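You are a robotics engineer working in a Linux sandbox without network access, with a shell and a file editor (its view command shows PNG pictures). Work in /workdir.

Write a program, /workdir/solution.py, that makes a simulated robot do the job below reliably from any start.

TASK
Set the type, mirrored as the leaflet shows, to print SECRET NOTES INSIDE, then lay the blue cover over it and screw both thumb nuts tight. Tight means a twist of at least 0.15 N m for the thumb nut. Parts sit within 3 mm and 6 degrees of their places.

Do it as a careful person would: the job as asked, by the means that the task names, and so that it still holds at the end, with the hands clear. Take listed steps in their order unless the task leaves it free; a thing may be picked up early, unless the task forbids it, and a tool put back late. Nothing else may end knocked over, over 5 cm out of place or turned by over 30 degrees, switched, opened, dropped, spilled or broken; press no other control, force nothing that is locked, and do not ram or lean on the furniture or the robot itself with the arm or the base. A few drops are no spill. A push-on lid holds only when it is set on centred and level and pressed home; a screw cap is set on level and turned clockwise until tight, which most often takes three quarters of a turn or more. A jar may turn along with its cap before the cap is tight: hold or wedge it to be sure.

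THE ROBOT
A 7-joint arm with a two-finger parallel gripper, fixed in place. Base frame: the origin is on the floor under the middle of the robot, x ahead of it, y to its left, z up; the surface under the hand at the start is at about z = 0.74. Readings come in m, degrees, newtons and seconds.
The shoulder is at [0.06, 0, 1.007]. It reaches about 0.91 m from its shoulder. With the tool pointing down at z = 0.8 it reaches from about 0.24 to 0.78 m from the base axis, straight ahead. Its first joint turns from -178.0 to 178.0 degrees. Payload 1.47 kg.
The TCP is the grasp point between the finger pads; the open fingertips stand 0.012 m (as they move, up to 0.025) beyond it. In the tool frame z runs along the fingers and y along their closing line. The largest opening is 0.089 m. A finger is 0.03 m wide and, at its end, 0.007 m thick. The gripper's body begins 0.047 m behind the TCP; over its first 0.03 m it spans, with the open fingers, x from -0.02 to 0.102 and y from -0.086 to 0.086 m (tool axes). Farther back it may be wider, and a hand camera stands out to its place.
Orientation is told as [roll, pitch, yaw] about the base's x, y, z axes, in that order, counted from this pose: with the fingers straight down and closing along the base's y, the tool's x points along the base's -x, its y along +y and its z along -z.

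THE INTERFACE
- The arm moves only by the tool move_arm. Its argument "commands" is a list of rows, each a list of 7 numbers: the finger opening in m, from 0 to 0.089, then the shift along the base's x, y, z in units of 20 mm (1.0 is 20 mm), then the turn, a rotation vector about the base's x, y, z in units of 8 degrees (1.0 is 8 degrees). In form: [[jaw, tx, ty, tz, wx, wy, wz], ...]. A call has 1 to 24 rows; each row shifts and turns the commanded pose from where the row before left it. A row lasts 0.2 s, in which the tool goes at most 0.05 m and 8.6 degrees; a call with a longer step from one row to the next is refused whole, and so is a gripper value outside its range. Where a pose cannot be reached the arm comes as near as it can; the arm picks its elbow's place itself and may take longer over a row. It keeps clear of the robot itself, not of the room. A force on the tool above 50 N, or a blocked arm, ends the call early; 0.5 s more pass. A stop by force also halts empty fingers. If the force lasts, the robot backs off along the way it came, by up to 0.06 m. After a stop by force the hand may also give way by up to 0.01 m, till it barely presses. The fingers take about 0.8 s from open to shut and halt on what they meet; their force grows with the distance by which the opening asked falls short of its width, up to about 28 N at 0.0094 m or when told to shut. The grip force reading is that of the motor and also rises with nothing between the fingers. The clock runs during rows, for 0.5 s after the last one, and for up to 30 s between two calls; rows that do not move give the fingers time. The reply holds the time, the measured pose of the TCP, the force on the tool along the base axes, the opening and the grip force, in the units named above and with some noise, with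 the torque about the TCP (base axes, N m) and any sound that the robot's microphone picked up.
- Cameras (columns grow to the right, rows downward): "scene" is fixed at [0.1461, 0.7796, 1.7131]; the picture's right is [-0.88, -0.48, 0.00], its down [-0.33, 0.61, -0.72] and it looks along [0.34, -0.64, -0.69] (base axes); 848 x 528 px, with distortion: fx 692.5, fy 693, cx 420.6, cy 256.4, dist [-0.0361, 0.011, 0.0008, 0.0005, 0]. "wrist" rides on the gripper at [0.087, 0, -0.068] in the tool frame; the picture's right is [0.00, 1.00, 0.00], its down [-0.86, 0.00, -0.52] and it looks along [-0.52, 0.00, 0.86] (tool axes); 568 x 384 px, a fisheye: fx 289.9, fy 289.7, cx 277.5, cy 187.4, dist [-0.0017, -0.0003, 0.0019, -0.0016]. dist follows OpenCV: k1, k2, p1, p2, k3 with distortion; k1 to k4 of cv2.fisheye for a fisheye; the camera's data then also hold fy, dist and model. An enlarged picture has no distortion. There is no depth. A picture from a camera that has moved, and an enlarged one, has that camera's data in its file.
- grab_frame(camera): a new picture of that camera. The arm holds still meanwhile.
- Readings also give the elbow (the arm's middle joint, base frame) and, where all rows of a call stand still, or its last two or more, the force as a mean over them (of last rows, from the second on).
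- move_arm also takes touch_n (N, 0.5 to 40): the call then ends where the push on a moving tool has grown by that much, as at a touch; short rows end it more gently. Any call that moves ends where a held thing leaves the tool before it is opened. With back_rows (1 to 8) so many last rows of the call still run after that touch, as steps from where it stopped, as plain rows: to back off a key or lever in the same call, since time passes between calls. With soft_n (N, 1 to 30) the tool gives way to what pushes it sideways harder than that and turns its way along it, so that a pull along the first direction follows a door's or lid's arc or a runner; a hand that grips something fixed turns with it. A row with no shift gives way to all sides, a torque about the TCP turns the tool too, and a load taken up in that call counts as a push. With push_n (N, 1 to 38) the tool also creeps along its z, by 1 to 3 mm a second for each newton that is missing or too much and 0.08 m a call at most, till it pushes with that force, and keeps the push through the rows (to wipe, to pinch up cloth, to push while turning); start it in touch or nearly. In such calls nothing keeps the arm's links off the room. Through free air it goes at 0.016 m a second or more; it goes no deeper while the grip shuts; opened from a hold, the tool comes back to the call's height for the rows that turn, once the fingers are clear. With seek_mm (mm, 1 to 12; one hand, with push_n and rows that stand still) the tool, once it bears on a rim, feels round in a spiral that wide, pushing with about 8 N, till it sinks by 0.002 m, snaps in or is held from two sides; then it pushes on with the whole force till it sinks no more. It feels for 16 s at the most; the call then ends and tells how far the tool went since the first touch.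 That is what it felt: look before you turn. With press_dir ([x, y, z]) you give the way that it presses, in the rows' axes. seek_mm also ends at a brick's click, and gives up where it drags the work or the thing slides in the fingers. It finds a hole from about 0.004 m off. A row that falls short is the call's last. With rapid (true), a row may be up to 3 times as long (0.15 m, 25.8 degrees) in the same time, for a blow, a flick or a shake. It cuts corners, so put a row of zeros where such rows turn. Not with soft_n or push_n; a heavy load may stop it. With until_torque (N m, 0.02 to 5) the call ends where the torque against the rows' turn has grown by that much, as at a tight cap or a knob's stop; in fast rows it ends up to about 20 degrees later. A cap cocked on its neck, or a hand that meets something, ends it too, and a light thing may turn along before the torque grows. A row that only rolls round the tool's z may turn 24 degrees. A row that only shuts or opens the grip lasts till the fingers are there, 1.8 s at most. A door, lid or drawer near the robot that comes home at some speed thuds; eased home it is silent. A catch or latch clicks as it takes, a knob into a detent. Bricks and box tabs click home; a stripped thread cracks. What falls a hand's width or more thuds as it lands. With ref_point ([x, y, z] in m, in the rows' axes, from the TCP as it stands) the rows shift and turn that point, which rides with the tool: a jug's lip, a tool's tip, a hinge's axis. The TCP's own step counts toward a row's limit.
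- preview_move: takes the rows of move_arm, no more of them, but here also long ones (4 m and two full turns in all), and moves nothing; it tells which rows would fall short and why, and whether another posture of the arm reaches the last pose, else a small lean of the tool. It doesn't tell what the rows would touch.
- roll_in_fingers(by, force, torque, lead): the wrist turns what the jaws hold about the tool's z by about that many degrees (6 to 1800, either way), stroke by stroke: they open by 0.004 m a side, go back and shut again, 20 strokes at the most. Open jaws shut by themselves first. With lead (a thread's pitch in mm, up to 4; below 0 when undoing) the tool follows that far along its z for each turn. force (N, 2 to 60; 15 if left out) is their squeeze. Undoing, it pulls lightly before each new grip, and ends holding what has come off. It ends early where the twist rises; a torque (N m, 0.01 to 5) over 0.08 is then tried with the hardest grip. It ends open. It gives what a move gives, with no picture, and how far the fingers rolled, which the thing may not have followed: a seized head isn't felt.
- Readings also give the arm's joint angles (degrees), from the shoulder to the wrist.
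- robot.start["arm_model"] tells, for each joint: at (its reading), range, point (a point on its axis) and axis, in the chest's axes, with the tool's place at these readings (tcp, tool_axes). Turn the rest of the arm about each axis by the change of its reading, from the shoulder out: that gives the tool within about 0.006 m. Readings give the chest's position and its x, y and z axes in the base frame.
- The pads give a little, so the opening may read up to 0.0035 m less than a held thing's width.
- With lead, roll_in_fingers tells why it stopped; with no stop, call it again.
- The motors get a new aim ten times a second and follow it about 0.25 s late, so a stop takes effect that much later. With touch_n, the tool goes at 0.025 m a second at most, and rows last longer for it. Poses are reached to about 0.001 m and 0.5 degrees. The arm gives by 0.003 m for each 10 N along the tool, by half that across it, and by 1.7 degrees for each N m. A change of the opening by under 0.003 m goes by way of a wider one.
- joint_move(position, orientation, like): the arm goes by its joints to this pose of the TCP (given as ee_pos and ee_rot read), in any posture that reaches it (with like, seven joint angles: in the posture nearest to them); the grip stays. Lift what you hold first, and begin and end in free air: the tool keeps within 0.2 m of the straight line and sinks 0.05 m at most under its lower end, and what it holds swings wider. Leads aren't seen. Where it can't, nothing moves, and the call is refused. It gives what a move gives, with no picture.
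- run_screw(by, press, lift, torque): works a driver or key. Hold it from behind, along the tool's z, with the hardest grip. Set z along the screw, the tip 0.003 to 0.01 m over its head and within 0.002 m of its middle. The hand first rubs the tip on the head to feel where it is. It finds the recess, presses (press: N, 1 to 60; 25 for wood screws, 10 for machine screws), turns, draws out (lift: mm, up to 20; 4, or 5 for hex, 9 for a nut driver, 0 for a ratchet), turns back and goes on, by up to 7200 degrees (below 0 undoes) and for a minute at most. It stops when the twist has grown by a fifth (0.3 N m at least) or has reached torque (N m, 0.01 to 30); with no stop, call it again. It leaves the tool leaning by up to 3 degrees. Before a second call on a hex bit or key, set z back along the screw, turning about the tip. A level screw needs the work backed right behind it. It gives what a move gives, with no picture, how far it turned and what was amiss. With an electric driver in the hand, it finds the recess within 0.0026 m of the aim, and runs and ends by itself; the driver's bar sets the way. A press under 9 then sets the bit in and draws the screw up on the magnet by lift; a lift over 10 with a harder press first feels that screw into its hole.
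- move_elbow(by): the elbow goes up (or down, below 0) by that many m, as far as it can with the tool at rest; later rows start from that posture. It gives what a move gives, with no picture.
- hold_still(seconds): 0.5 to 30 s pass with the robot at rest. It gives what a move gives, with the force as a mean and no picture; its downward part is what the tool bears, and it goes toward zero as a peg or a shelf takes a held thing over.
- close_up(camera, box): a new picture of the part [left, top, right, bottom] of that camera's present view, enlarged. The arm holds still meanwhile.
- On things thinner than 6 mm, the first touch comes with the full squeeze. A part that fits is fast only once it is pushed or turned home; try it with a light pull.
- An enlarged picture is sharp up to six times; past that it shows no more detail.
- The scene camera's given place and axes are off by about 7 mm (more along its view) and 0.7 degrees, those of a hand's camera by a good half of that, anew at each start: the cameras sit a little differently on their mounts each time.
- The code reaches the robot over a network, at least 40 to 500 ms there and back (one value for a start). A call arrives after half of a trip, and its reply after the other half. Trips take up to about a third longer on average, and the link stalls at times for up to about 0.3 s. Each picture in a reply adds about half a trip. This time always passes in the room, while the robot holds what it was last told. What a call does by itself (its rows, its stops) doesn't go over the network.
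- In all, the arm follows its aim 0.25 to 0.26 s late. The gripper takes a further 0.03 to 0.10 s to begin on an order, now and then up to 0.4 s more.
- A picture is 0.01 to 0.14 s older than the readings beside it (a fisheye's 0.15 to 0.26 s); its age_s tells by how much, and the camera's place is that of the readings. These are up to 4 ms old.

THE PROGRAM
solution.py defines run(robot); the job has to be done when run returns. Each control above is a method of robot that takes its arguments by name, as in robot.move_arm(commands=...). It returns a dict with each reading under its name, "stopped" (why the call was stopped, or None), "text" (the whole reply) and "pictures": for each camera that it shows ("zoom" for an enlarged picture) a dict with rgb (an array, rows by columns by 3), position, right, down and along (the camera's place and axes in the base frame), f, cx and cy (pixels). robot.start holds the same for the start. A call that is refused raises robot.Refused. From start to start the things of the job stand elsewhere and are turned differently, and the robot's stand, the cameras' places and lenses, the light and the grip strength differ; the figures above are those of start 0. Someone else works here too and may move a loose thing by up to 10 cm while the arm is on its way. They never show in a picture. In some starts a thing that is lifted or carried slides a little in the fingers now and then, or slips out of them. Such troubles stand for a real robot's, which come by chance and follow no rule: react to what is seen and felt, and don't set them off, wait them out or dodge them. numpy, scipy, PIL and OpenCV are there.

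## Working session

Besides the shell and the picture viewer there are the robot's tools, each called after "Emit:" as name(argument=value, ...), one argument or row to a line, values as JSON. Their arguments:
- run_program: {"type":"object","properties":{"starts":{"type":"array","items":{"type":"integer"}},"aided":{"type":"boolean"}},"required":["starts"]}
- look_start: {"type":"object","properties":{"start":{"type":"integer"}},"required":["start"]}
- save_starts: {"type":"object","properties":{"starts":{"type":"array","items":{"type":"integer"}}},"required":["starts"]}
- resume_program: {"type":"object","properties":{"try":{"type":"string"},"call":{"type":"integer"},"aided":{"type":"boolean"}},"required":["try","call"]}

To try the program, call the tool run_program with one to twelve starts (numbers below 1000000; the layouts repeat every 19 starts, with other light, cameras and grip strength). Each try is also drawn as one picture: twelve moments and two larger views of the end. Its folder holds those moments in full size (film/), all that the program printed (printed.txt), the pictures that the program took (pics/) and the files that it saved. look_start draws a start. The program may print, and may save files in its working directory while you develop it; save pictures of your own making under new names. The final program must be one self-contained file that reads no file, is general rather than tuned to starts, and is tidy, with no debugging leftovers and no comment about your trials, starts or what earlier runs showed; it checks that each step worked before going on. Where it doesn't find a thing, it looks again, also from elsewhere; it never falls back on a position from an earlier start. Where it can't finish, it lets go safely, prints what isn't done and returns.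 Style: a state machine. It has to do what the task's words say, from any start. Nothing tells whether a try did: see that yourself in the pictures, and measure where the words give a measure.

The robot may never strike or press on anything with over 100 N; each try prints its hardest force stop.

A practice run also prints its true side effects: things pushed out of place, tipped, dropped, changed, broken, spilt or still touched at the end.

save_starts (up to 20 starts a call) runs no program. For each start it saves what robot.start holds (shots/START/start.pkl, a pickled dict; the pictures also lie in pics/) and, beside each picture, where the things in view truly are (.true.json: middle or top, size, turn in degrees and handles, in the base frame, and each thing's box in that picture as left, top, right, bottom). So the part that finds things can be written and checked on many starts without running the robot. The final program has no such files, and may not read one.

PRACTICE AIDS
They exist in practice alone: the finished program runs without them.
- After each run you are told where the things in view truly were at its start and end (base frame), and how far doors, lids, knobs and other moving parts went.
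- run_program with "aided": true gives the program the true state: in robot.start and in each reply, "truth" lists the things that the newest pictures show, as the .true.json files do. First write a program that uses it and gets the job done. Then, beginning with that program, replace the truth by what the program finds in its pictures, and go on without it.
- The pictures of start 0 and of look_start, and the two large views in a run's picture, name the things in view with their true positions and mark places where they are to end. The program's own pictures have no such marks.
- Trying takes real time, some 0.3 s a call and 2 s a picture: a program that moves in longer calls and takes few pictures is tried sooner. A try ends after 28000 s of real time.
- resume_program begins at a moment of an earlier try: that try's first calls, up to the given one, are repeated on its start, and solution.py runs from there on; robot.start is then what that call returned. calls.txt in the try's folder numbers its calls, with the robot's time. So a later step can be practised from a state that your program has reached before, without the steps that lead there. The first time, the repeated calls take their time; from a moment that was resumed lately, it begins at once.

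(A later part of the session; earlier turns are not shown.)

```bash
cd /workdir; ls; wc -l src/*.py; cat runs/028_start15/log.txt | tail -30; echo; cat runs/028_start15/printed.txt | tail; echo ----; tail -40 runs/028_start16/log.txt | cut -c1-220
```

```text
__pycache__
dev
pics
runs
shots
solution.py
src
start0
  222 src/a_base.py
  605 src/b_vision.py
  138 src/c_arm.py
  291 src/d_world.py
  517 src/e_job.py
  235 src/f_rest.py
 2008 total
   #0 t 0.0 [0.4512, -0.1046, 1.0314] [0.0, 0.0, 0.0] e [0.0, 0.0, 0.0] F [0.5, 0.5, -0.3] Tz -0.01 w 0.0887 q [-99, -44, 62, 118, 38, 87, 132]
STATE locate 0 None
   #1 t 3.1 [0.5258, 0.0503, 1.0702] [0.3, 55.2, -179.8] e [-0.1, 0.3, -0.1] F [0.2, -0.7, 0.2] Tz 0.0 w 0.0887 q [15, -30, -15, 150, -62, 7, 57]
   #2 t 4.1 [0.5259, 0.0501, 1.0703] [0.1, 55.2, -180.0] e [-0.0, 0.1, 0.0] F [0.0, 0.0, 0.3] Tz 0.01 w 0.0887 q [15, -30, -15, 150, -62, 7, 57]
   #3 picture off [0.1, 0.5, 0.3] opening 0.0887
leaflet fit [0.7974, 0.2613, 0.74] -90.6907 1.0
leaflet [0.7974, 0.2613, 0.74] -90.6907 [0.9884999990463257, 1.013700008392334, 0.9979000091552734]
   #4 t 11.0 [0.4606, 0.0502, 1.0972] [-0.2, 31.2, 179.9] e [-0.1, 0.2, -0.2] F [-0.5, -0.8, 0.6] Tz 0.0 w 0.0887 q [7, -38, 1, 141, -5, 46, 11]
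   #5 t 12.0 [0.4608, 0.0498, 1.0971] [-0.2, 31.1, 179.8] e [0.1, -0.2, -0.3] F [0.3, -0.5, 1.0] Tz 0.02 w 0.0887 q [8, -38, 1, 141, -5, 46, 11]
   #6 picture off [-0.1, 0.8, -0.2] opening 0.0887
plate found [0.52, 0.278, 0.74] -90.0 0.7759000062942505
STATE calibrate 28 None
   #7 t 20.3 [0.5204, 0.259, 0.9132] [-0.1, -0.1, 90.1] e [0.4, 0.2, -0.6] F [-0.4, 0.0, 0.4] Tz 0.01 w 0.0887 q [27, 14, 3, 109, -1, 57, 120]
   #8 t 21.3 [0.5202, 0.2589, 0.9136] [-0.1, -0.1, 90.1] e [0.2, 0.1, -0.2] F [-0.1, -0.4, 0.3] Tz -0.01 w 0.0887 q [27, 14, 3, 109, -1, 57, 120]
   #9 picture off [0.3, 0.1, -0.2] opening 0.0887
   #10 t 27.0 [0.5204, 0.3005, 0.824] [-0.1, -0.1, 90.1] e [0.4, -0.6, 0.8] F [-0.2, 0.3, 0.7] Tz -0.01 w 0.0887 q [33, 25, 0, 109, 0, 46, 123]
   #11 picture off [-0.1, -0.0, -0.1] opening 0.0887
   #12 t 28.8 [0.5197, 0.2571, 0.9142] [-0.2, -0.2, 90.1] e [-0.3, -1.7, 0.5] F [-0.4, -0.5, 0.5] Tz -0.01 w 0.0887 q [30, 13, -1, 109, 0, 57, 119]
   #13 t 30.0 [0.5201, 0.2574, 0.9141] [-0.1, -0.1, 90.1] e [0.1, -1.4, 0.4] F [0.6, -0.1, -0.4] Tz -0.02 w 0.0887 q [30, 14, -1, 109, 0, 57, 119]
   #14 t 31.2 [0.52, 0.2574, 0.9141] [-0.1, -0.1, 90.1] e [0.0, -1.4, 0.4] F [-0.6, 0.3, 0.1] Tz 0.0 w 0.0887 q [30, 14, -1, 109, 0, 57, 119]

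Stopped: it found no way there; nothing moved. Not done: 17 blocks are not set, the cover is not on, 2 thumb nuts are not tight.
----
cover [0.7, -0.0854, 0.7511] -90.7254 0.9626 0.9189 296
   #585 t 1282.9 [0.4667, -0.0699, 0.9625] [-0.1, 39.9, 179.7] e [-0.2, -0.5, 0.0] F [-0.8, -0.5, 0.7] Tz -0.03 w 0.0887 q [-30, -32, 24, 159, 60, 18, -57]
   #586 t 1284.1 [0.467, -0.0696, 0.9624] [-0.2, 39.8, 179.8] e [0.1, -0.2, -0.1] F [0.1, 0.2, 0.6] Tz -0.03 w 0.0887 q [-30, -32, 24, 159, 60, 18, -57]
   #587 t 1285.7 [0.467, -0.0696, 0.9624] [-0.2, 39.8, 179.8] e [0.1, -0.2, -0.1] F [-0.5, -1.3, -0.1] Tz -0.03 w 0.0887 q [-30, -32, 24, 159, 60, 18, -57]
   #588 picture off [-0.1, -0.1, 0.1] opening 0.0887
plate [569.7499, -69.3433] -90.1677 share 0.9706
   #589 t 1289.7 [0.4839, -0.3202, 0.9097] [0.2, 33.0, 179.1] e [0.0, -0.4, -0.3] F [-0.3, 0.1, -0.1] Tz -0.01 w 0.0887 q [-63, 4, 23, 131, 47, 26, -79]
   #590 t 1290.9 [0.484, -0.3199, 0.9098] [0.3, 33.0, 179.1] e [0.1, -0.1, -0.2] F [-0.1, -0.2, 0.0] Tz 0.01 w 0.0887 q [-63, 4, 23, 131, 47, 26, -79]
   #591 t 1293.5 [0.6704, -0.4428, 0.9049] [0.4, 33.0, -179.8] e [-2.0, 1.6, -1.1] F [0.6, -0.5, 0.8] Tz 0.01 w 0.0887 q [-51, 45, 16, 74, 16, 38, -53]
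   #592 picture off [0.1, 0.0, -0.5] opening 0.0887
seen []
   #593 t 1297.5 [0.6724, -0.1955, 0.908] [0.3, 33.0, -179.9] e [0.0, -1.1, 1.9] F [-0.5, 0.2, 0.5] Tz -0.01 w 0.0887 q [-34, 21, 17, 113, 17, 16, -36]
   #594 picture off [0.1, 0.6, 0.4] opening 0.0887
seen []
   #595 t 1301.9 [0.6717, 0.0555, 0.9046] [0.3, 33.0, -179.8] e [-0.7, -0.0, -1.5] F [-0.4, -0.1, 0.0] Tz 0.03 w 0.0887 q [10, 16, -6, 122, -10, 9, 14]
   #596 picture off [-0.0, -0.3, 0.1] opening 0.0887
seen [('D', 0.7514, 0.072, np.float64(95.7), 0.981), ('S', 0.8598, 0.1645, np.float64(-71.2), 0.979)]
   #597 t 1306.5 [0.6723, 0.3059, 0.9044] [0.3, 33.0, -179.9] e [-0.1, 0.3, -1.6] F [-0.8, -0.3, 0.1] Tz -0.02 w 0.0887 q [42, 30, -15, 100, -22, 24, 49]
   #598 picture off [0.1, -0.2, -0.1] opening 0.0887
seen [('S', 0.8593, 0.1653, np.float64(-71.7), 0.979), ('I', 0.6513, 0.3107, np.float64(-7.7), 0.991)]
   #599 t 1310.2 [0.5065, 0.3049, 0.9134] [-0.1, 22.1, -179.9] e [-0.7, -0.7, -1.4] F [-0.6, 0.0, -0.3] Tz 0.01 w 0.0887 q [48, 7, -11, 124, -22, 33, 54]
   #600 picture off [-0.1, -0.1, 0.4] opening 0.0887
seen [('I', 0.6513, 0.3102, np.float64(-8.0), 0.992)]
   #601 t 1312.8 [0.4967, 0.2999, 0.9136] [-0.1, 22.2, -179.8] e [-0.1, 0.6, -0.9] F [1.2, -0.5, 0.1] Tz 0.01 w 0.0887 q [49, 5, -11, 127, -23, 33, 55]
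   #602 t 1314.7 [0.5071, 0.055, 0.9148] [0.0, 22.2, 179.8] e [-0.1, -0.6, 0.0] F [-0.6, -0.4, 0.3] Tz 0.02 w 0.0887 q [38, -13, -32, 146, -23, 25, 25]
   #603 t 1315.9 [0.507, 0.0551, 0.9147] [0.1, 22.2, 179.8] e [-0.2, -0.5, -0.1] F [0.5, 0.3, -0.7] Tz -0.05 w 0.0887 q [38, -13, -32, 146, -23, 25, 25]
   #604 t 1317.6 [0.507, 0.0551, 0.9147] [0.1, 22.1, 179.8] e [-0.2, -0.5, -0.1] F [-1.1, 0.0, -0.6] Tz 0.0 w 0.0887 q [38, -13, -32, 146, -23, 25, 25]
   #605 picture off [-0.0, 0.5, -0.1] opening 0.0887
seen [('E', 0.4908, -0.0697, np.float64(-171.5), 0.981), ('nut', 0.6403, 0.0993, np.float64(-0.0), 0.583)]
   #606 t 1323.1 [0.5072, -0.1948, 0.9152] [0.2, 22.1, 179.9] e [0.0, -0.3, 0.5] F [0.5, -0.4, -0.5] Tz -0.03 w 0.0887 q [-64, -5, 38, 137, 26, 29, -46]
   #607 t 1324.3 [0.5071, -0.1945, 0.9152] [0.2, 22.1, 179.9] e [-0.1, -0.0, 0.5] F [0.4, 0.0, 0.4] Tz -0.01 w 0.0887 q [-63, -5, 38, 137, 26, 28, -46]
   #608 t 1325.9 [0.5071, -0.1945, 0.9152] [0.2, 22.1, 179.9] e [-0.1, -0.0, 0.5] F [-0.6, 0.6, -0.6] Tz 0.0 w 0.0887 q [-63, -5, 38, 137, 26, 28, -46]
   #609 picture off [-0.1, -0.3, -0.0] opening 0.0887
seen [('E', 0.4913, -0.0703, np.float64(-171.3), 0.982), ('nut', 0.5315, -0.2655, np.float64(-0.0), 0.681)]
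missing {}
STATE choose 1348 ('N', [0.533, -0.1022, 0.748], -90)
STATE choose 1348 ('N', [0.533, -0.1022, 0.748], -90)
STATE survey 1349 ('N', [0.533, -0.1022, 0.748], -90)
   #610 t 1331.5 [0.5071, -0.1946, 0.9152] [0.2, 22.1, 179.9] e [-0.1, -0.1, 0.4] F [-0.7, -0.5, -0.7] Tz 0.01 w 0.0887 q [-63, -5, 38, 137, 26, 28, -46]
   #611 t 1332.9 [0.5071, -0.1946, 0.9152] [0.2, 22.1, 179.9] e [-0.1, -0.1, 0.4] F [-0.4, 0.2, 0.1] Tz 0.01 w 0.0887 q [-63, -5, 38, 137, 26, 28, -46]
```

```bash
cd /workdir; cat src/a_base.py src/c_arm.py
```

```text
"""Set the type SECRET NOTES INSIDE, lay the blue cover over it and tighten both thumb nuts.

Lengths are in m, angles in degrees, poses are 4 x 4 matrices in the base frame. The hand's
frame has its origin in the TCP, z up the tool, y along the closing line and the camera on -x.
"""
import itertools
from collections import Counter
from contextlib import suppress
from copy import copy
from dataclasses import dataclass
from functools import cache

import cv2
import numpy as np
from scipy.ndimage import gaussian_filter1d, map_coordinates
from scipy.optimize import least_squares, minimize
from scipy.spatial import cKDTree
from scipy.spatial.transform import Rotation
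from scipy.special import expit

import time  #DBG
_LOG = []  #DBG
def log(*a):  #DBG
    line = ' '.join(str(np.round(x, 4).tolist()) if isinstance(x, (np.ndarray, float, np.floating)) else str(x) for x in a)  #DBG
    if _LOG: _LOG[0].write(line + '\n'); _LOG[0].flush()  #DBG
    else: print(line)  #DBG
# The robot
SHOULDER = np.array([0.06, 0.0, 1.007])
WRIST_BACK, WRIST_OFFSET, WRIST_REACH = 0.2468, 0.076, 0.638
CAMERA_AT = np.array([-0.0865, 0.0, 0.0678])
CAMERA_AXES = np.array([[0.0, 1.0, 0.0], [0.85596, 0.0, 0.51704], [0.51704, 0.0, -0.85596]])
OPEN, GIVE = 0.089, 0.0003
CARRY, APPROACH = 0.095, 0.065
GATE_HEIGHT, GATE_REACH = 0.17, 0.58
UP = np.array([0.0, 0.0, 1.0])
STILL = (np.zeros(3), np.zeros(3))

# The plate: x runs along the lines from left to right, y towards the first line
LINES = ("SECRET", "NOTES", "INSIDE")
CELLS = [(letter, ((len(word) - 1) / 2 - i) * 0.022, (1 - row) * 0.037)
         for row, word in enumerate(LINES) for i, letter in enumerate(word)]
PLATE_HALF, PLATE_TOP, CELL_HALF, CELL_FLOOR = (0.1162, 0.0561), 0.015, (0.00995, 0.012), 0.008
STUD_X, STUD_TOP, STUD_END, THREAD, COVER_SEAT = 0.098, 0.032, 0.002, 0.0015, 0.0155
NUT_SEAT, NUT_GRIP, NUT_OPENING = 0.0195, 0.05, 0.036
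TORQUES = (0.4, 0.27, 0.24, 0.22, 0.2, 0.2)

# The loose things, each with its origin in the middle of its underside
FOOT = ((-0.0094, -0.0114, 0.0), (0.0094, 0.0114, 0.0075))
STEM = ((-0.0078, -0.0097, 0.0075), (0.0078, 0.0097, 0.0285))
RUBBER = ((-0.0073, -0.0088, 0.0285), (0.0073, 0.0088, 0.0305))
LETTER_HEIGHT, FOOT_BEVEL = 0.0314, 0.0003
NUT_RADIUS, NUT_HEIGHT = 0.0135, 0.012
COVER_BODY, COVER_TAB, COVER_THICK, COVER_REST = (0.074, 0.054), (0.116, 0.021), 0.004, 0.012
LEAFLET_HALF, LEAFLET_SLOPE, LEAFLET_LEAN = 0.212, 0.305, 30.0

# Outlines of the mirrored letters in tenths of a mm; a second outline is a hole
GLYPHS = {
    "S": "-22 -69 -39 -61 -47 -53 -54 -33 -52 -11 -48 -4 -35 7 -19 13 10 19 17 24 20 32 14 41 3 44"
         " -16 43 -44 35 -44 63 -4 70 14 70 27 67 41 60 51 47 54 34 52 14 47 5 37 -3 22 -10"
         " -10 -18 -16 -23 -18 -30 -16 -37 -12 -40 0 -44 23 -42 52 -32 52 -61 18 -70 -8 -70",
    "E": "-50 -70 -50 -42 12 -42 12 -11 -43 -11 -43 17 12 17 12 42 -47 42 -47 70 50 70 50 -70",
    "C": "-57 -61 -57 -30 -26 -42 -12 -42 0 -38 10 -32 18 -19 20 0 18 19 10 32 0 38 -12 42 -26 42"
         " -57 30 -57 61 -34 69 -9 70 15 67 31 59 48 42 58 14 58 -14 48 -42 31 -59 15 -67 -9 -70"
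         " -34 -69",
    "R": "-61 -70 -42 -27 -35 -15 -26 -6 -38 7 -44 19 -45 41 -37 56 -24 66 -6 70 60 70 60 -70"
         " 24 -70 24 -18 9 -18 3 -21 -5 -30 -24 -70 | -3 12 10 8 24 8 24 43 2 42 -6 37 -9 24",
    "T": "-18 -70 -18 42 -61 42 -61 70 61 70 61 42 18 42 18 -70",
    "N": "-62 -70 -62 70 -27 70 -27 -18 22 70 62 70 62 -70 27 -70 27 18 -22 -70",
    "O": "-13 -70 -37 -60 -54 -40 -62 -13 -62 13 -54 40 -37 60 -13 70 13 70 37 60 54 40 62 13"
         " 62 -13 54 -40 37 -60 13 -70 | -7 -43 7 -43 20 -33 28 -10 28 10 20 33 7 43 -7 43 -20 33"
         " -28 10 -28 -10 -20 -33",
    "I": "-18 -70 -18 70 18 70 18 -70",
    "D": "-34 -59 -50 -43 -57 -29 -62 0 -57 29 -50 43 -34 59 -18 66 0 70 61 70 61 -70 0 -70"
         " -18 -66 | 6 -42 26 -42 26 42 6 42 -10 35 -20 24 -25 0 -20 -24 -10 -35",
}
SAME_BOTH_WAYS = "NOI"


# ---------------------------------------------------------------- geometry

def frame(at=(0.0, 0.0, 0.0), yaw=0.0, pitch=0.0, roll=0.0):
    pose = np.eye(4)
    pose[:3, :3] = Rotation.from_euler("xyz", [roll, pitch, yaw], degrees=True).as_matrix()
    pose[:3, 3] = at
    return pose


def apply(pose, points):
    return np.asarray(points, float) @ pose[:3, :3].T + pose[:3, 3]


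def inverse(pose):
    return np.linalg.inv(pose)


def shifted(pose, by):
    return frame(by) @ pose


def raised(pose, by):
    return shifted(pose, by * UP)


def level(pose, z):
    """The pose made level, at that height."""
    return frame((*pose[:2, 3], z), yaw_of(pose))


def place_of(pose):
    return pose[:3, 3].copy()


def yaw_of(pose):
    return np.degrees(np.arctan2(-pose[0, 1], pose[1, 1]))


def pitch_of(pose):
    return np.degrees(np.arctan2(-pose[2, 0], pose[2, 2]))


def lean_of(pose):
    return np.degrees(np.arccos(np.clip(pose[2, 2], -1, 1)))


def wrap(angle, period=360.0):
    return (angle + period / 2) % period - period / 2


def apart(a, b):
    """Horizontal distance between two poses."""
    return np.linalg.norm(a[:2, 3] - b[:2, 3])


def azimuth(point):
    return np.degrees(np.arctan2(point[1] - SHOULDER[1], point[0] - SHOULDER[0]))


def twist_of(pose):
    """The hand's yaw against the arm's plane; the last joint has its ends next to 0 and 360."""
    return (yaw_of(pose) - azimuth(place_of(pose))) % 360


def reachable(pose, spare=0.0, end=20):
    axis = pose[:3, 2]
    flange = place_of(pose) + WRIST_BACK * axis - SHOULDER
    along = flange @ axis
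    across = np.linalg.norm(flange - along * axis) - WRIST_OFFSET
    near = np.hypot(*pose[:2, 3]) < 0.26
    return (np.hypot(along, across) <= WRIST_REACH + spare and not near
            and end <= twist_of(pose) <= 360 - end)


def is_sideways(pose):
    """Whether a steeply pitched hand points across the arm's plane, which keeps the wrist bent."""
    return pitch_of(pose) < 30 or 55 <= abs(twist_of(pose) - 180) <= 120


def step_from(a, b):
    """The shift and the turn that lead from one pose to another."""
    turn = Rotation.from_matrix(b[:3, :3] @ a[:3, :3].T).as_rotvec(degrees=True)
    return place_of(b) - place_of(a), turn


def between(start, goal, stride=0.04):
    """Hand poses on the straight way to the goal, turning the way that the last joint allows."""
    a, b = place_of(start), place_of(goal)
    turn = wrap(yaw_of(goal) - yaw_of(start))
    if abs(turn) > 10:
        turn = twist_of(goal) - twist_of(start) + azimuth(b) - azimuth(a)
    tilt = pitch_of(goal) - pitch_of(start)
    count = int(max(np.linalg.norm(b - a) / stride, np.hypot(turn, tilt) / 7.5)) + 1
    return [frame(a + (b - a) * s, yaw_of(start) + turn * s, pitch_of(start) + tilt * s)
            for s in np.arange(1, count + 1) / count]


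def camera_over(point, yaw, pitch):
    """The hand pose that puts the camera at this point."""
    return frame(point, yaw, pitch) @ frame(-CAMERA_AT)


def corners(box):
    return np.array(list(itertools.product(*zip(*box))))


def grid(*axes):
    return np.stack(np.meshgrid(*axes, indexing="ij"), -1).reshape(-1, len(axes))


def circle(radius, z, count=24):
    angle = np.arange(count) * 2 * np.pi / count
    return np.stack([radius * np.cos(angle), radius * np.sin(angle), np.full(count, z)], 1)


def fingertip(opening):
    """How far the fingertips stand beyond the TCP."""
    return np.interp(opening, [0.02, 0.04, 0.06, OPEN], [0.0254, 0.0241, 0.0211, 0.012])


def hand_boxes(opening):
    """The hand as boxes: fingertips, fingers, their links and the body, then what lies behind."""
    half, tip, links = opening / 2, fingertip(opening), 0.052 + 0.4 * opening
    return np.array([
        ((-0.015, half, -tip), (0.015, half + 0.007, 0.018 - tip)),
        ((-0.015, -half - 0.007, -tip), (0.015, -half, 0.018 - tip)),
        ((-0.016, half, 0.018 - tip), (0.016, half + 0.017, 0.05)),
        ((-0.016, -half - 0.017, 0.018 - tip), (0.016, -half, 0.05)),
        ((-0.016, -links, 0.035), (0.016, links, 0.08)),
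        ((-0.025, -0.052, 0.047), (0.025, 0.052, 0.08)),
        ((-0.038, -links, 0.08), (0.057, links, 0.14)),
        ((-0.110, -0.020, 0.05), (-0.030, 0.020, 0.125)),
        ((-0.060, -0.060, 0.14), (0.060, 0.060, 0.30))])


@cache
def hand_corners(opening):
    return np.concatenate([corners(box) for box in hand_boxes(opening)])


def lowest(pose, points):
    return apply(pose, points)[:, 2].min()


# ---------------------------------------------------------------- the arm

class Arm:
    """Moves and pictures. It keeps the measured pose, and the aim from which rows count."""

    def __init__(self, robot):
        self.robot = robot
        self.lens = robot.start["pictures"]["wrist"]
        self.mount = np.zeros(6)
        self.white = np.ones(3, np.float32)
        self.bias = np.zeros(3)
        self.jaw = OPEN
        self.calls = 0  #DBG
        self.note(robot.start)

    def note(self, reply, aim=None):
        """Take in a reply; False if the call was stopped or fell short."""
        self.reply = reply
        roll, pitch, yaw = reply["ee_rot"]
        self.pose = frame(reply["ee_pos"] + self.bias, yaw, pitch, roll)
        self.width = reply["width"]
        done = not reply["stopped"] and "out of reach" not in reply["text"]
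        self.aim = aim if done and aim is not None else self.pose
        extra = [l[:150] for l in reply['text'].split('\n') if not l.startswith(('time', 'ee_', 'contact_f', 'ft_t', 'width', 'finger_f', 'joint', 'elbow', 'chest', 'mean force'))]  #DBG
        log('   #%d' % self.calls, 't', reply['time'], place_of(self.pose), reply['ee_rot'], 'e', ((place_of(self.pose) - place_of(self.aim)) * 1000).round(1), 'F', reply['contact_force'], 'Tz', reply['ft_torque'][2], 'w', reply['width'], 'q', [round(q) for q in reply['joint angles']], *extra); self.calls += 1  #DBG
        return done

    def send(self, rows, **options):
        """Run rows of (shift, turn); False if they were stopped or fell short."""
        for first in range(0, len(rows), 24):
            aim, commands = self.aim.copy(), []
            for shift, turn in rows[first:first + 24]:
                aim[:3, 3] += shift
                aim[:3, :3] = Rotation.from_rotvec(turn, degrees=True).as_matrix() @ aim[:3, :3]
                commands.append([float(x) for x in (self.jaw, *shift / 0.02, *turn / 8)])
            reply = self.robot.move_arm(commands=commands, **options)
            if not self.note(reply, None if "push_n" in options else aim):
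                return False
        return True

    def follow(self, poses, rest=0, **options):
        rows = []
        for shift, turn in map(step_from, [self.aim] + poses, poses):
            count = int(max(np.linalg.norm(shift) / 0.049, np.linalg.norm(turn) / 8.5)) + 1
            rows += [(shift / count, turn / count)] * count
        done = self.send(rows + [STILL] * rest, **options)
        if done and rest:
            self.aim = shifted(self.aim, 0.2 * (place_of(self.pose) - place_of(self.aim)))
        return done

    def go(self, goal, rest=0, **options):
        return self.follow(between(self.aim, goal), rest, **options)

    def feel(self, goal, force=5.0, stride=0.005, rest=0):
        """Go slowly and stop at a touch; False if something was touched."""
        return self.follow(between(self.aim, goal, stride), rest, touch_n=force)

    def lower(self, by, force, stride=0.0025):
        """Go straight down and stop at a touch; False if something was touched."""
        count = int(by / stride) + 1
        return self.send([(-by / count * UP, np.zeros(3))] * count, touch_n=force)

    def withdraw(self, by):
        """Ease off the push and go straight up; False if what is held sticks."""
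        self.send([(GIVE * np.clip(self.reply["contact_force"][2], 0, 10) * UP, np.zeros(3)), STILL])
        free = self.send([(by / 6 * UP, np.zeros(3))] * 6 + [STILL], touch_n=3.0)
        self.aim = self.pose
        return free

    def seek(self, width, force=8.0):
        """Bear down and feel round, that many mm wide; False if it felt to no end."""
        return not self.send([STILL] * 3, push_n=force, seek_mm=width, press_dir=[0.0, 0.0, -1.0])

    def roll(self, by, stride=24.0, **options):
        """Turn about the tool's own axis, below 0 clockwise; False if that was stopped."""
        count = int(abs(by) / (stride - 0.1)) + 1
        return self.send([(np.zeros(3), by / count * self.aim[:3, 2])] * count, **options)

    def twist(self, torque):
        """Turn what is between the fingers clockwise until it takes that torque; False if it didn't."""
        reply = self.robot.roll_in_fingers(by=120, force=30, torque=torque, lead=1000 * THREAD)
        self.note(reply)
        self.jaw = self.width
        return "rose to the torque" in (reply["stopped"] or "")

    def settle(self, goal, tolerance=0.0003, tries=5, turn_tolerance=0.3):
        """Work off the little that the joints' friction leaves of a move."""
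        for _ in range(tries):
            shift, turn = step_from(self.pose, goal)
            there = np.hypot(*shift[:2]) < tolerance and abs(shift[2]) < 0.0008
            if there and abs(turn).max() < turn_tolerance or np.linalg.norm(shift) > 0.01:
                break
            turn = np.clip(turn, -4, 4) * (abs(turn) > turn_tolerance / 2)
            self.send([(0.6 * shift, 0.8 * turn), STILL])

    def jump(self, goal):
        """Go by the joints, into the posture with the elbow up."""
        like = [azimuth(place_of(goal)), 20, 0, 100, 0, 70, 180 - twist_of(goal)]
        self.note(self.robot.joint_move(
            position=[float(x) for x in place_of(goal) - self.bias],
            orientation=[0.0, float(pitch_of(goal)), float(yaw_of(goal))],
            like=[float(x) for x in like]), goal)
        self.send([STILL])

    def mind_elbow(self, limit):
        """Bring the elbow back up if it has swung farther aside than that."""
        wrist = apply(self.pose, WRIST_BACK * UP)
        aside = frame(yaw=azimuth(wrist))[:3, 1] @ (self.reply["elbow"] - SHOULDER)
        if abs(aside) > limit:
            self.note(self.robot.move_elbow(by=0.2))

    def is_tangled(self):
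        """Whether the wrist has turned over or the first joints work against each other."""
        angles = self.reply["joint angles"]
        return angles[5] < 0 or abs(angles[4]) > 100 or abs(angles[2]) > 100

    def grip(self, jaw):
        self.jaw = jaw
        self.send([STILL])
        return self.width

    def look(self, point=None, half=142):
        """A whole wrist picture, or an enlarged one of half that many pixels around a point."""
        if point is None:
            picture = self.robot.grab_frame(camera="wrist")["pictures"]["wrist"]
        else:
            ray = CAMERA_AXES @ (apply(inverse(self.pose), point) - CAMERA_AT)
            size = np.array(self.lens["rgb"].shape[1::-1])
            middle = np.clip(pixels(self.lens, ray), half, size - half)
            box = [int(x) for x in (*(middle - half), *(middle + half))]
            picture = self.robot.close_up(camera="wrist", box=box)["pictures"]["zoom"]
        view = View(picture, self.width, self.mount, self.white)
        off = place_of(view.hand) - place_of(self.pose)
        log('   #%d picture' % self.calls, 'off', (off * 1000).round(1), 'opening', self.width); self.calls += 1  #DBG
        self.bias = self.bias + 0.3 * np.clip(off, -0.001, 0.001)
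        return view
```

```bash
cd /workdir; cat src/d_world.py
```

```text
# ---------------------------------------------------------------- what lies where, and how to take it

def solid(box, spacing=0.004):
    return grid(*[np.linspace(low, high, int((high - low) / spacing) + 2) for low, high in zip(*box)])


def slab(half, low, high, spacing=0.005):
    return solid(((-half[0], -half[1], low), (half[0], half[1], high)), spacing)


BLOCK_SOLID = np.r_[solid(FOOT), solid((STEM[0], (*STEM[1][:2], LETTER_HEIGHT)))]
NUT_SOLID = np.concatenate([circle(r, z) for r in (0.007, NUT_RADIUS) for z in (0, 0.006, NUT_HEIGHT)])
PLATE_SOLID = np.concatenate([slab(PLATE_HALF, 0.008, PLATE_TOP), *(
    slab((0.004, 0.004), PLATE_TOP, STUD_TOP) + (x, 0, 0) for x in (STUD_X, -STUD_X))])
COVER_SOLID = np.r_[slab(COVER_BODY, 0, COVER_THICK), slab(COVER_TAB, 0, COVER_THICK)]
REST_HALF = (0.06, 0.065)
REST_SOLID = slab(REST_HALF, -0.008, 0)
SOLIDS = {"nut": NUT_SOLID, "stray nut": NUT_SOLID, "cover": COVER_SOLID}


def solid_of(kind):
    return SOLIDS.get(kind, BLOCK_SOLID)


def tent(leaflet):
    """Points of the leaflet's face and of the back that props it up."""
    face = apply(frame(roll=90 - LEAFLET_LEAN), grid(np.linspace(-LEAFLET_HALF, LEAFLET_HALF, 44),
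                                                     np.linspace(0, LEAFLET_SLOPE, 32), [0.0]))
    return apply(leaflet, np.r_[face, face * [1, -1, 1] + [0, 2 * face[:, 1].max(), 0]])


def gap(hand, opening, points):
    """The least distance between the hand and these points."""
    local = apply(inverse(hand), points)
    local = local[(abs(local[:, :2]) < 0.15).all(1)]
    boxes = hand_boxes(opening)
    outside = np.maximum(boxes[:, :1] - local, local - boxes[:, 1:]).clip(0)
    return np.linalg.norm(outside, axis=-1).min(initial=0.05)


@dataclass
class Grasp:
    """A hand pose, the opening on the way in, the width to expect, and whether the thing can go
    to its place like that or has to be put down and taken anew. For a stray thing, the place is
    any on the table where it stands; its pose in the hand and the pitch to put it down are given."""
    hand: np.ndarray
    opening: float
    width: float
    final: bool
    hold: np.ndarray = None
    release: float = None


def corner_grasp(pose, yaw, pitch, ahead, height, width):
    """The hand, pitched, with its lowest fingertip corner so far past the thing's axis."""
    side = -1 if pitch < 0 else 1
    return (frame(place_of(pose), yaw) @ frame((side * ahead, 0, height), pitch=pitch)
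            @ frame((-side * 0.015, 0, fingertip(width))))


PITCHES = (0, 15, -15, 25, 35, 45, 55)


def block_grasps(block):
    """Ways to take a standing block, the better ones first."""
    for skew, lift in itertools.product((0, 15, -15), (0.0, 0.006)):
        for pitch, quarter in itertools.product(PITCHES, (0, 2, 1, 3)):
            width = 2 * STEM[1][1 - quarter % 2]
            hand = corner_grasp(block.pose, yaw_of(block.pose) + 90 * quarter + skew, pitch,
                                0.011 * (1 - abs(pitch) / 45), lift + (0.0105 if pitch else 0.0126), width)
            right_way = quarter == 0 or quarter == 2 and block.kind in SAME_BOTH_WAYS
            yield Grasp(hand, width + (0.019 if skew else 0.014), width,
                        right_way and not (skew or lift or pitch))


def nut_grasps(nut):
    """Ways to take a nut that lies flat, the better ones first."""
    for pitch, twist in itertools.product(PITCHES, sorted(range(30, 331, 15), key=lambda t: abs(t - 200))):
        width = 2 * NUT_RADIUS
        hand = corner_grasp(nut.pose, azimuth(place_of(nut.pose)) + twist, pitch,
                            0.003 if pitch else 0.015, 0.002, width)
        yield Grasp(hand, 0.04, width, not pitch)


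def cover_grasps(cover):
    """Ways to take the cover by a tab, with the camera above it, the better ones first."""
    for depth, pitch, turn in itertools.product((0.006, 0.002, -0.001), (0, 12, -12, 24), (0, 180)):
        tab = cover.pose @ frame(yaw=turn) @ frame((0.094, 0, 0))
        width = 2 * COVER_TAB[1]
        hand = corner_grasp(tab, yaw_of(tab), pitch, 0.015, -depth - 0.008 * np.sin(np.radians(abs(pitch))), width)
        yield Grasp(hand, 0.056, width, True)


def release_for(kind, hold, pitch):
    """The pitch at which to put down a stray thing, and the quarter turns that it then still
    lacks to stand."""
    lean = np.degrees(np.arctan2(hold[0, 2], hold[2, 2]))
    period, slack = (180, 40) if kind == "stray nut" else (360, 22)
    if abs(hold[1, 2]) > 0.5:
        return pitch, 1
    for rest in (0, 94, -94):
        for release in sorted(range(-28, 67, 2), key=lambda r: abs(wrap(lean + r - rest, period))):
            if abs(wrap(lean + release - rest, period)) > slack:
                break
            hand = frame(pitch=release)
            if lowest(hand, hand_corners(0.03)) > lowest(hand @ hold, solid_of(kind)) + 0.002:
                return release, abs(rest) // 94
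    return pitch, 2


def stray_grasps(stray):
    """Ways to take a thing that lies anyhow, first those by which it can be stood up."""
    pose, ranked = stray.pose, []
    if stray.kind == "stray nut":
        pose = frame(place_of(pose), np.degrees(np.arctan2(pose[1, 2], pose[0, 2])), lean_of(pose))
    points = apply(pose, solid_of(stray.kind))
    middle = (points.min(0) + points.max(0)) / 2
    ground = frame((*middle[:2], points[:, 2].min()))
    lines = [axis for axis in np.r_[pose[:3, :3].T, -pose[:3, :3].T] if abs(axis[2]) < 0.75]
    if stray.kind == "stray nut" and abs(pose[2, 2]) > 0.9:
        lines = circle(1, 0) @ pose[:3, :3].T
    for line in lines:
        yaw, roll = np.degrees([np.arctan2(-line[0], line[1]), np.arcsin(line[2])])
        aligned = frame(middle, yaw, roll=-roll) @ inverse(frame(middle, yaw)) @ pose
        for pitch, ahead, height in itertools.product(
                (0, -15, -25, 25, 40, 55), (0.015, 0.008, 0.0, 0.022, 0.03), (0.002, 0.008, 0.014, 0.02)):
            hand = corner_grasp(ground, yaw, pitch, ahead, height, 0.02)
            local = apply(inverse(hand), points)
            pad = local[(abs(local[:, 0]) < 0.015) & (local[:, 2] > -fingertip(0.02))]
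            if len(pad) < 0.2 * len(points):
                continue
            hand = hand @ frame((0, (pad[:, 1].min() + pad[:, 1].max()) / 2, 0))
            hold, width = inverse(hand) @ aligned, np.ptp(pad[:, 1])
            release, turns = release_for(stray.kind, hold, pitch)
            stands = turns == 0
            cost = (3 * turns + 4 * (not is_sideways(hand)) + abs(roll) / 15 + abs(pitch) / 100
                    + 4 * max(0, 0.5 - len(pad) / len(points))
                    + stands * (1 - abs((frame(pitch=release) @ hold)[2, 2])) * 10)
            ranked += [(cost + extra, Grasp(hand, width + gape, width, stands, hold, release))
                       for gape, extra in ((0.016, 0), (0.007, 4))]
    return [grasp for _, grasp in sorted(ranked, key=lambda entry: entry[0])]


def is_same(old, new):
    if "cover" in (old.kind, new.kind) or old.kind in STRAY_PARTS:
        return old.kind == new.kind == "cover"
    return apart(old.pose, new.pose) < 0.016


class World:
    """What is known of the table."""

    def __init__(self):
        self.table = 0.74
        self.plate = self.rest = None
        self.leaflet = np.zeros((0, 3))
        self.things = []
        self.ground = []
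        self.set_cells = []
        self.type = {}
        self.covered = False
        self.tight = []
        self.blobs = []
        self.foreign = []

    def cell(self, index):
        return self.plate @ frame((*CELLS[index][1:], CELL_FLOOR))

    def stud(self, side):
        return self.plate @ frame((side * STUD_X, 0, 0))

    def loose(self, kind):
        return [thing for thing in self.things if thing.kind == kind]

    def forget(self, thing):
        self.things = [other for other in self.things if other is not thing]

    def learn(self, things):
        """Take note of things that were seen; they replace what was thought to be there."""
        for thing in things:
            self.things = [old for old in self.things if not is_same(old, thing)] + [thing]
            self.ground.append(place_of(thing.pose)[:2])

    def is_bare(self, pose):
        """Whether a place has bare table under it, as far as the big things go."""
        spreads = [(self.plate, PLATE_HALF), (self.rest, REST_HALF)]
        spreads += [(cover.pose, half) for cover in self.loose("cover") for half in (COVER_BODY, COVER_TAB)]
        return all(under is None or (abs(apply(inverse(under), place_of(pose))[:2]) > half).any()
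                   for under, half in spreads)

    def within_work(self, points, margin):
        """Whether these places lie among those where the job's things were seen."""
        area = cv2.convexHull(np.float32(self.ground + list(apply(self.plate, PLATE_RIM[::9, 0])[:, :2])) * 1000)
        return [cv2.pointPolygonTest(area, tuple(point[:2] * 1000), True) > -1000 * margin for point in points]

    def unexplained(self, view):
        """A picture's wood and brass that nothing known accounts for, and the pixels that count."""
        blocks = [self.cell(index) for index in self.set_cells]
        blocks += [thing.pose for thing in self.things if thing.kind not in SOLIDS]
        nuts = [thing.pose for thing in self.things if thing.kind.endswith("nut")]
        nuts += [raised(self.stud(side), NUT_SEAT) for side in self.tight]
        known = [self.leaflet, *map(block_corners, blocks), *map(nut_corners, nuts)]
        bare = [apply(pose, RUBBER_CORNERS[1::2] * [0.8, 0.8, 1]) for pose in blocks if pose[2, 2] > 0.99]
        if self.rest is not None:
            known.append(apply(self.rest, slab(np.add(REST_HALF, 0.004), -COVER_REST, 0, 1)))
        bare += [apply(cover.pose @ frame((0, y, 0)), slab((COVER_BODY[0], 0.006), COVER_THICK, COVER_THICK, 1))
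                 for cover in self.loose("cover") for y in (0.0185, -0.0185)]
        known, bare = (np.any([np.zeros(view.grey.shape), *map(view.silhouette, shapes)], 0) for shapes in (known, bare))
        size = 2 * round(0.0012 * view.scale(view.eye * [1, 1, 0] + self.table * UP)) + 1
        known = cv2.dilate(np.uint8(known), np.ones((size, size))) > 0
        warm = np.clip((view.warmth - 0.1) / 0.12, 0, 1)
        counts = (view.clear > 0) & (~known | bare & (warm > 0.8))
        return warm * counts, counts

    def obstacles(self, but=None):
        clouds = [self.leaflet, apply(self.plate, PLATE_SOLID)]
        clouds += [apply(self.cell(index), BLOCK_SOLID) for index in self.set_cells]
        clouds += [apply(thing.pose, solid_of(thing.kind)) for thing in self.things if thing is not but]
        clouds += [apply(raised(self.stud(side), NUT_SEAT), NUT_SOLID) for side in self.tight]
        if self.covered:
            clouds.append(apply(raised(self.plate, COVER_SEAT), COVER_SOLID))
        if self.rest is not None:
            clouds.append(apply(self.rest, REST_SOLID))
        return np.concatenate(clouds)

    def has_room(self, hand, opening, obstacles, margin=0.003):
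        """Whether the hand can come down to that pose and leave it again."""
        poses = [raised(hand, by) for by in (0, 0.02, APPROACH)]
        return (all(reachable(pose) for pose in poses)
                and lowest(hand, hand_corners(0.03)) > self.table - 0.0002
                and all(gap(pose, opening, obstacles) > margin for pose in poses[:2])
                and all(gap(pose, opening, self.leaflet) > 0.008 for pose in poses))

    def grasp_for(self, thing, margin=0.003, skip=0):
        """The best way to take a thing that has room, or a later one."""
        obstacles = self.obstacles(but=thing)
        ways = {"nut": nut_grasps, "cover": cover_grasps}.get(
            thing.kind, stray_grasps if thing.kind in STRAY_PARTS else block_grasps)
        roomy = (grasp for grasp in ways(thing) if self.has_room(grasp.hand, grasp.opening, obstacles, margin))
        return [None, *itertools.islice(roomy, skip + 1)][-1]

    def free_places(self, near):
        """Places among the work, where there is table, that have room around them."""
        spots = grid(np.arange(0.36, 0.75, 0.015), np.arange(-0.6, 0.6, 0.015))
        spots = spots[self.within_work(spots, 0.01)]
        room = cKDTree(self.obstacles()[:, :2]).query(spots)[0]
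        order = np.argsort(np.linalg.norm(spots - near[:2], axis=1) - 8 * np.minimum(room, 0.055))
        return [np.r_[spot, self.table] for spot in spots[order][room[order] > 0.025]]

    def parking(self, kind, hold, pitch, opening, near):
        """A hand pose that puts the held thing down where it is easy to take again."""
        obstacles, fallback = self.obstacles(), None
        hanging = frame(pitch=pitch) @ hold
        points = apply(hanging, solid_of(kind))
        underside = frame((*points.mean(0)[:2], points[:, 2].min()), round(yaw_of(hanging) / 90) * 90)
        checks = 0
        for spot, twist in itertools.product(self.free_places(near), (180, 225, 135, 270, 90, 0)):
            hand = frame(spot, azimuth(spot) + twist) @ inverse(underside) @ frame(pitch=pitch)
            if 50 < twist_of(hand) < 310 and is_sideways(hand) and self.has_room(hand, opening, obstacles, 0.008):
                fallback, checks = hand if fallback is None else fallback, checks + 1
                again = self.grasp_for(Thing(kind, hand @ hold), 0.001 if kind in STRAY_PARTS else 0.008)
                if again and again.final and reachable(shifted(again.hand, 0.03 * spot * [1, 1, 0])):
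                    return hand
                if checks > (8 if kind in STRAY_PARTS else 60):
                    break
        return fallback

    def gate(self, pose):
        """A pose near this one at which the arm has room to move by its joints."""
        place = place_of(pose)
        place[:2] *= min(1, GATE_REACH / np.hypot(*place[:2]))
        place[2] = max(place[2], self.table + GATE_HEIGHT)
        return frame(place, azimuth(place) + twist_of(pose), pitch_of(pose))

    def route(self, start, goal, opening):
        """Hand poses from here to there, above the things and clear of the leaflet."""
        lifted = raised(start, max(0, self.table + CARRY - start[2, 3]))
        hub = np.r_[0.52, np.clip((start[1, 3] + goal[1, 3]) / 2, -0.25, 0.25), max(lifted[2, 3], goal[2, 3])]
        hubs = [frame(hub, azimuth(hub) + twist_of(end), pitch_of(end)) for end in (start, goal)]
        ways = [[], hubs[:1], hubs[1:], hubs]
        if max(pitch_of(start), pitch_of(goal)) > 30 and abs(twist_of(start) - twist_of(goal)) > 30:
            upright = [frame(place_of(end), yaw_of(end), min(15, pitch_of(end))) for end in (lifted, goal)]
            ways = [upright, upright[:1], upright[1:]] + ways
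        for stops in ways:
            stops = [lifted, *stops, goal]
            poses = [pose for a, b in zip(stops, stops[1:]) for pose in between(a, b)]
            if all(reachable(pose, 0.008, 10) and gap(pose, opening, self.leaflet) > 0.008 for pose in poses[:-1]):
                break
        return (between(start, lifted) if lifted[2, 3] > start[2, 3] + 0.002 else []) + poses
```

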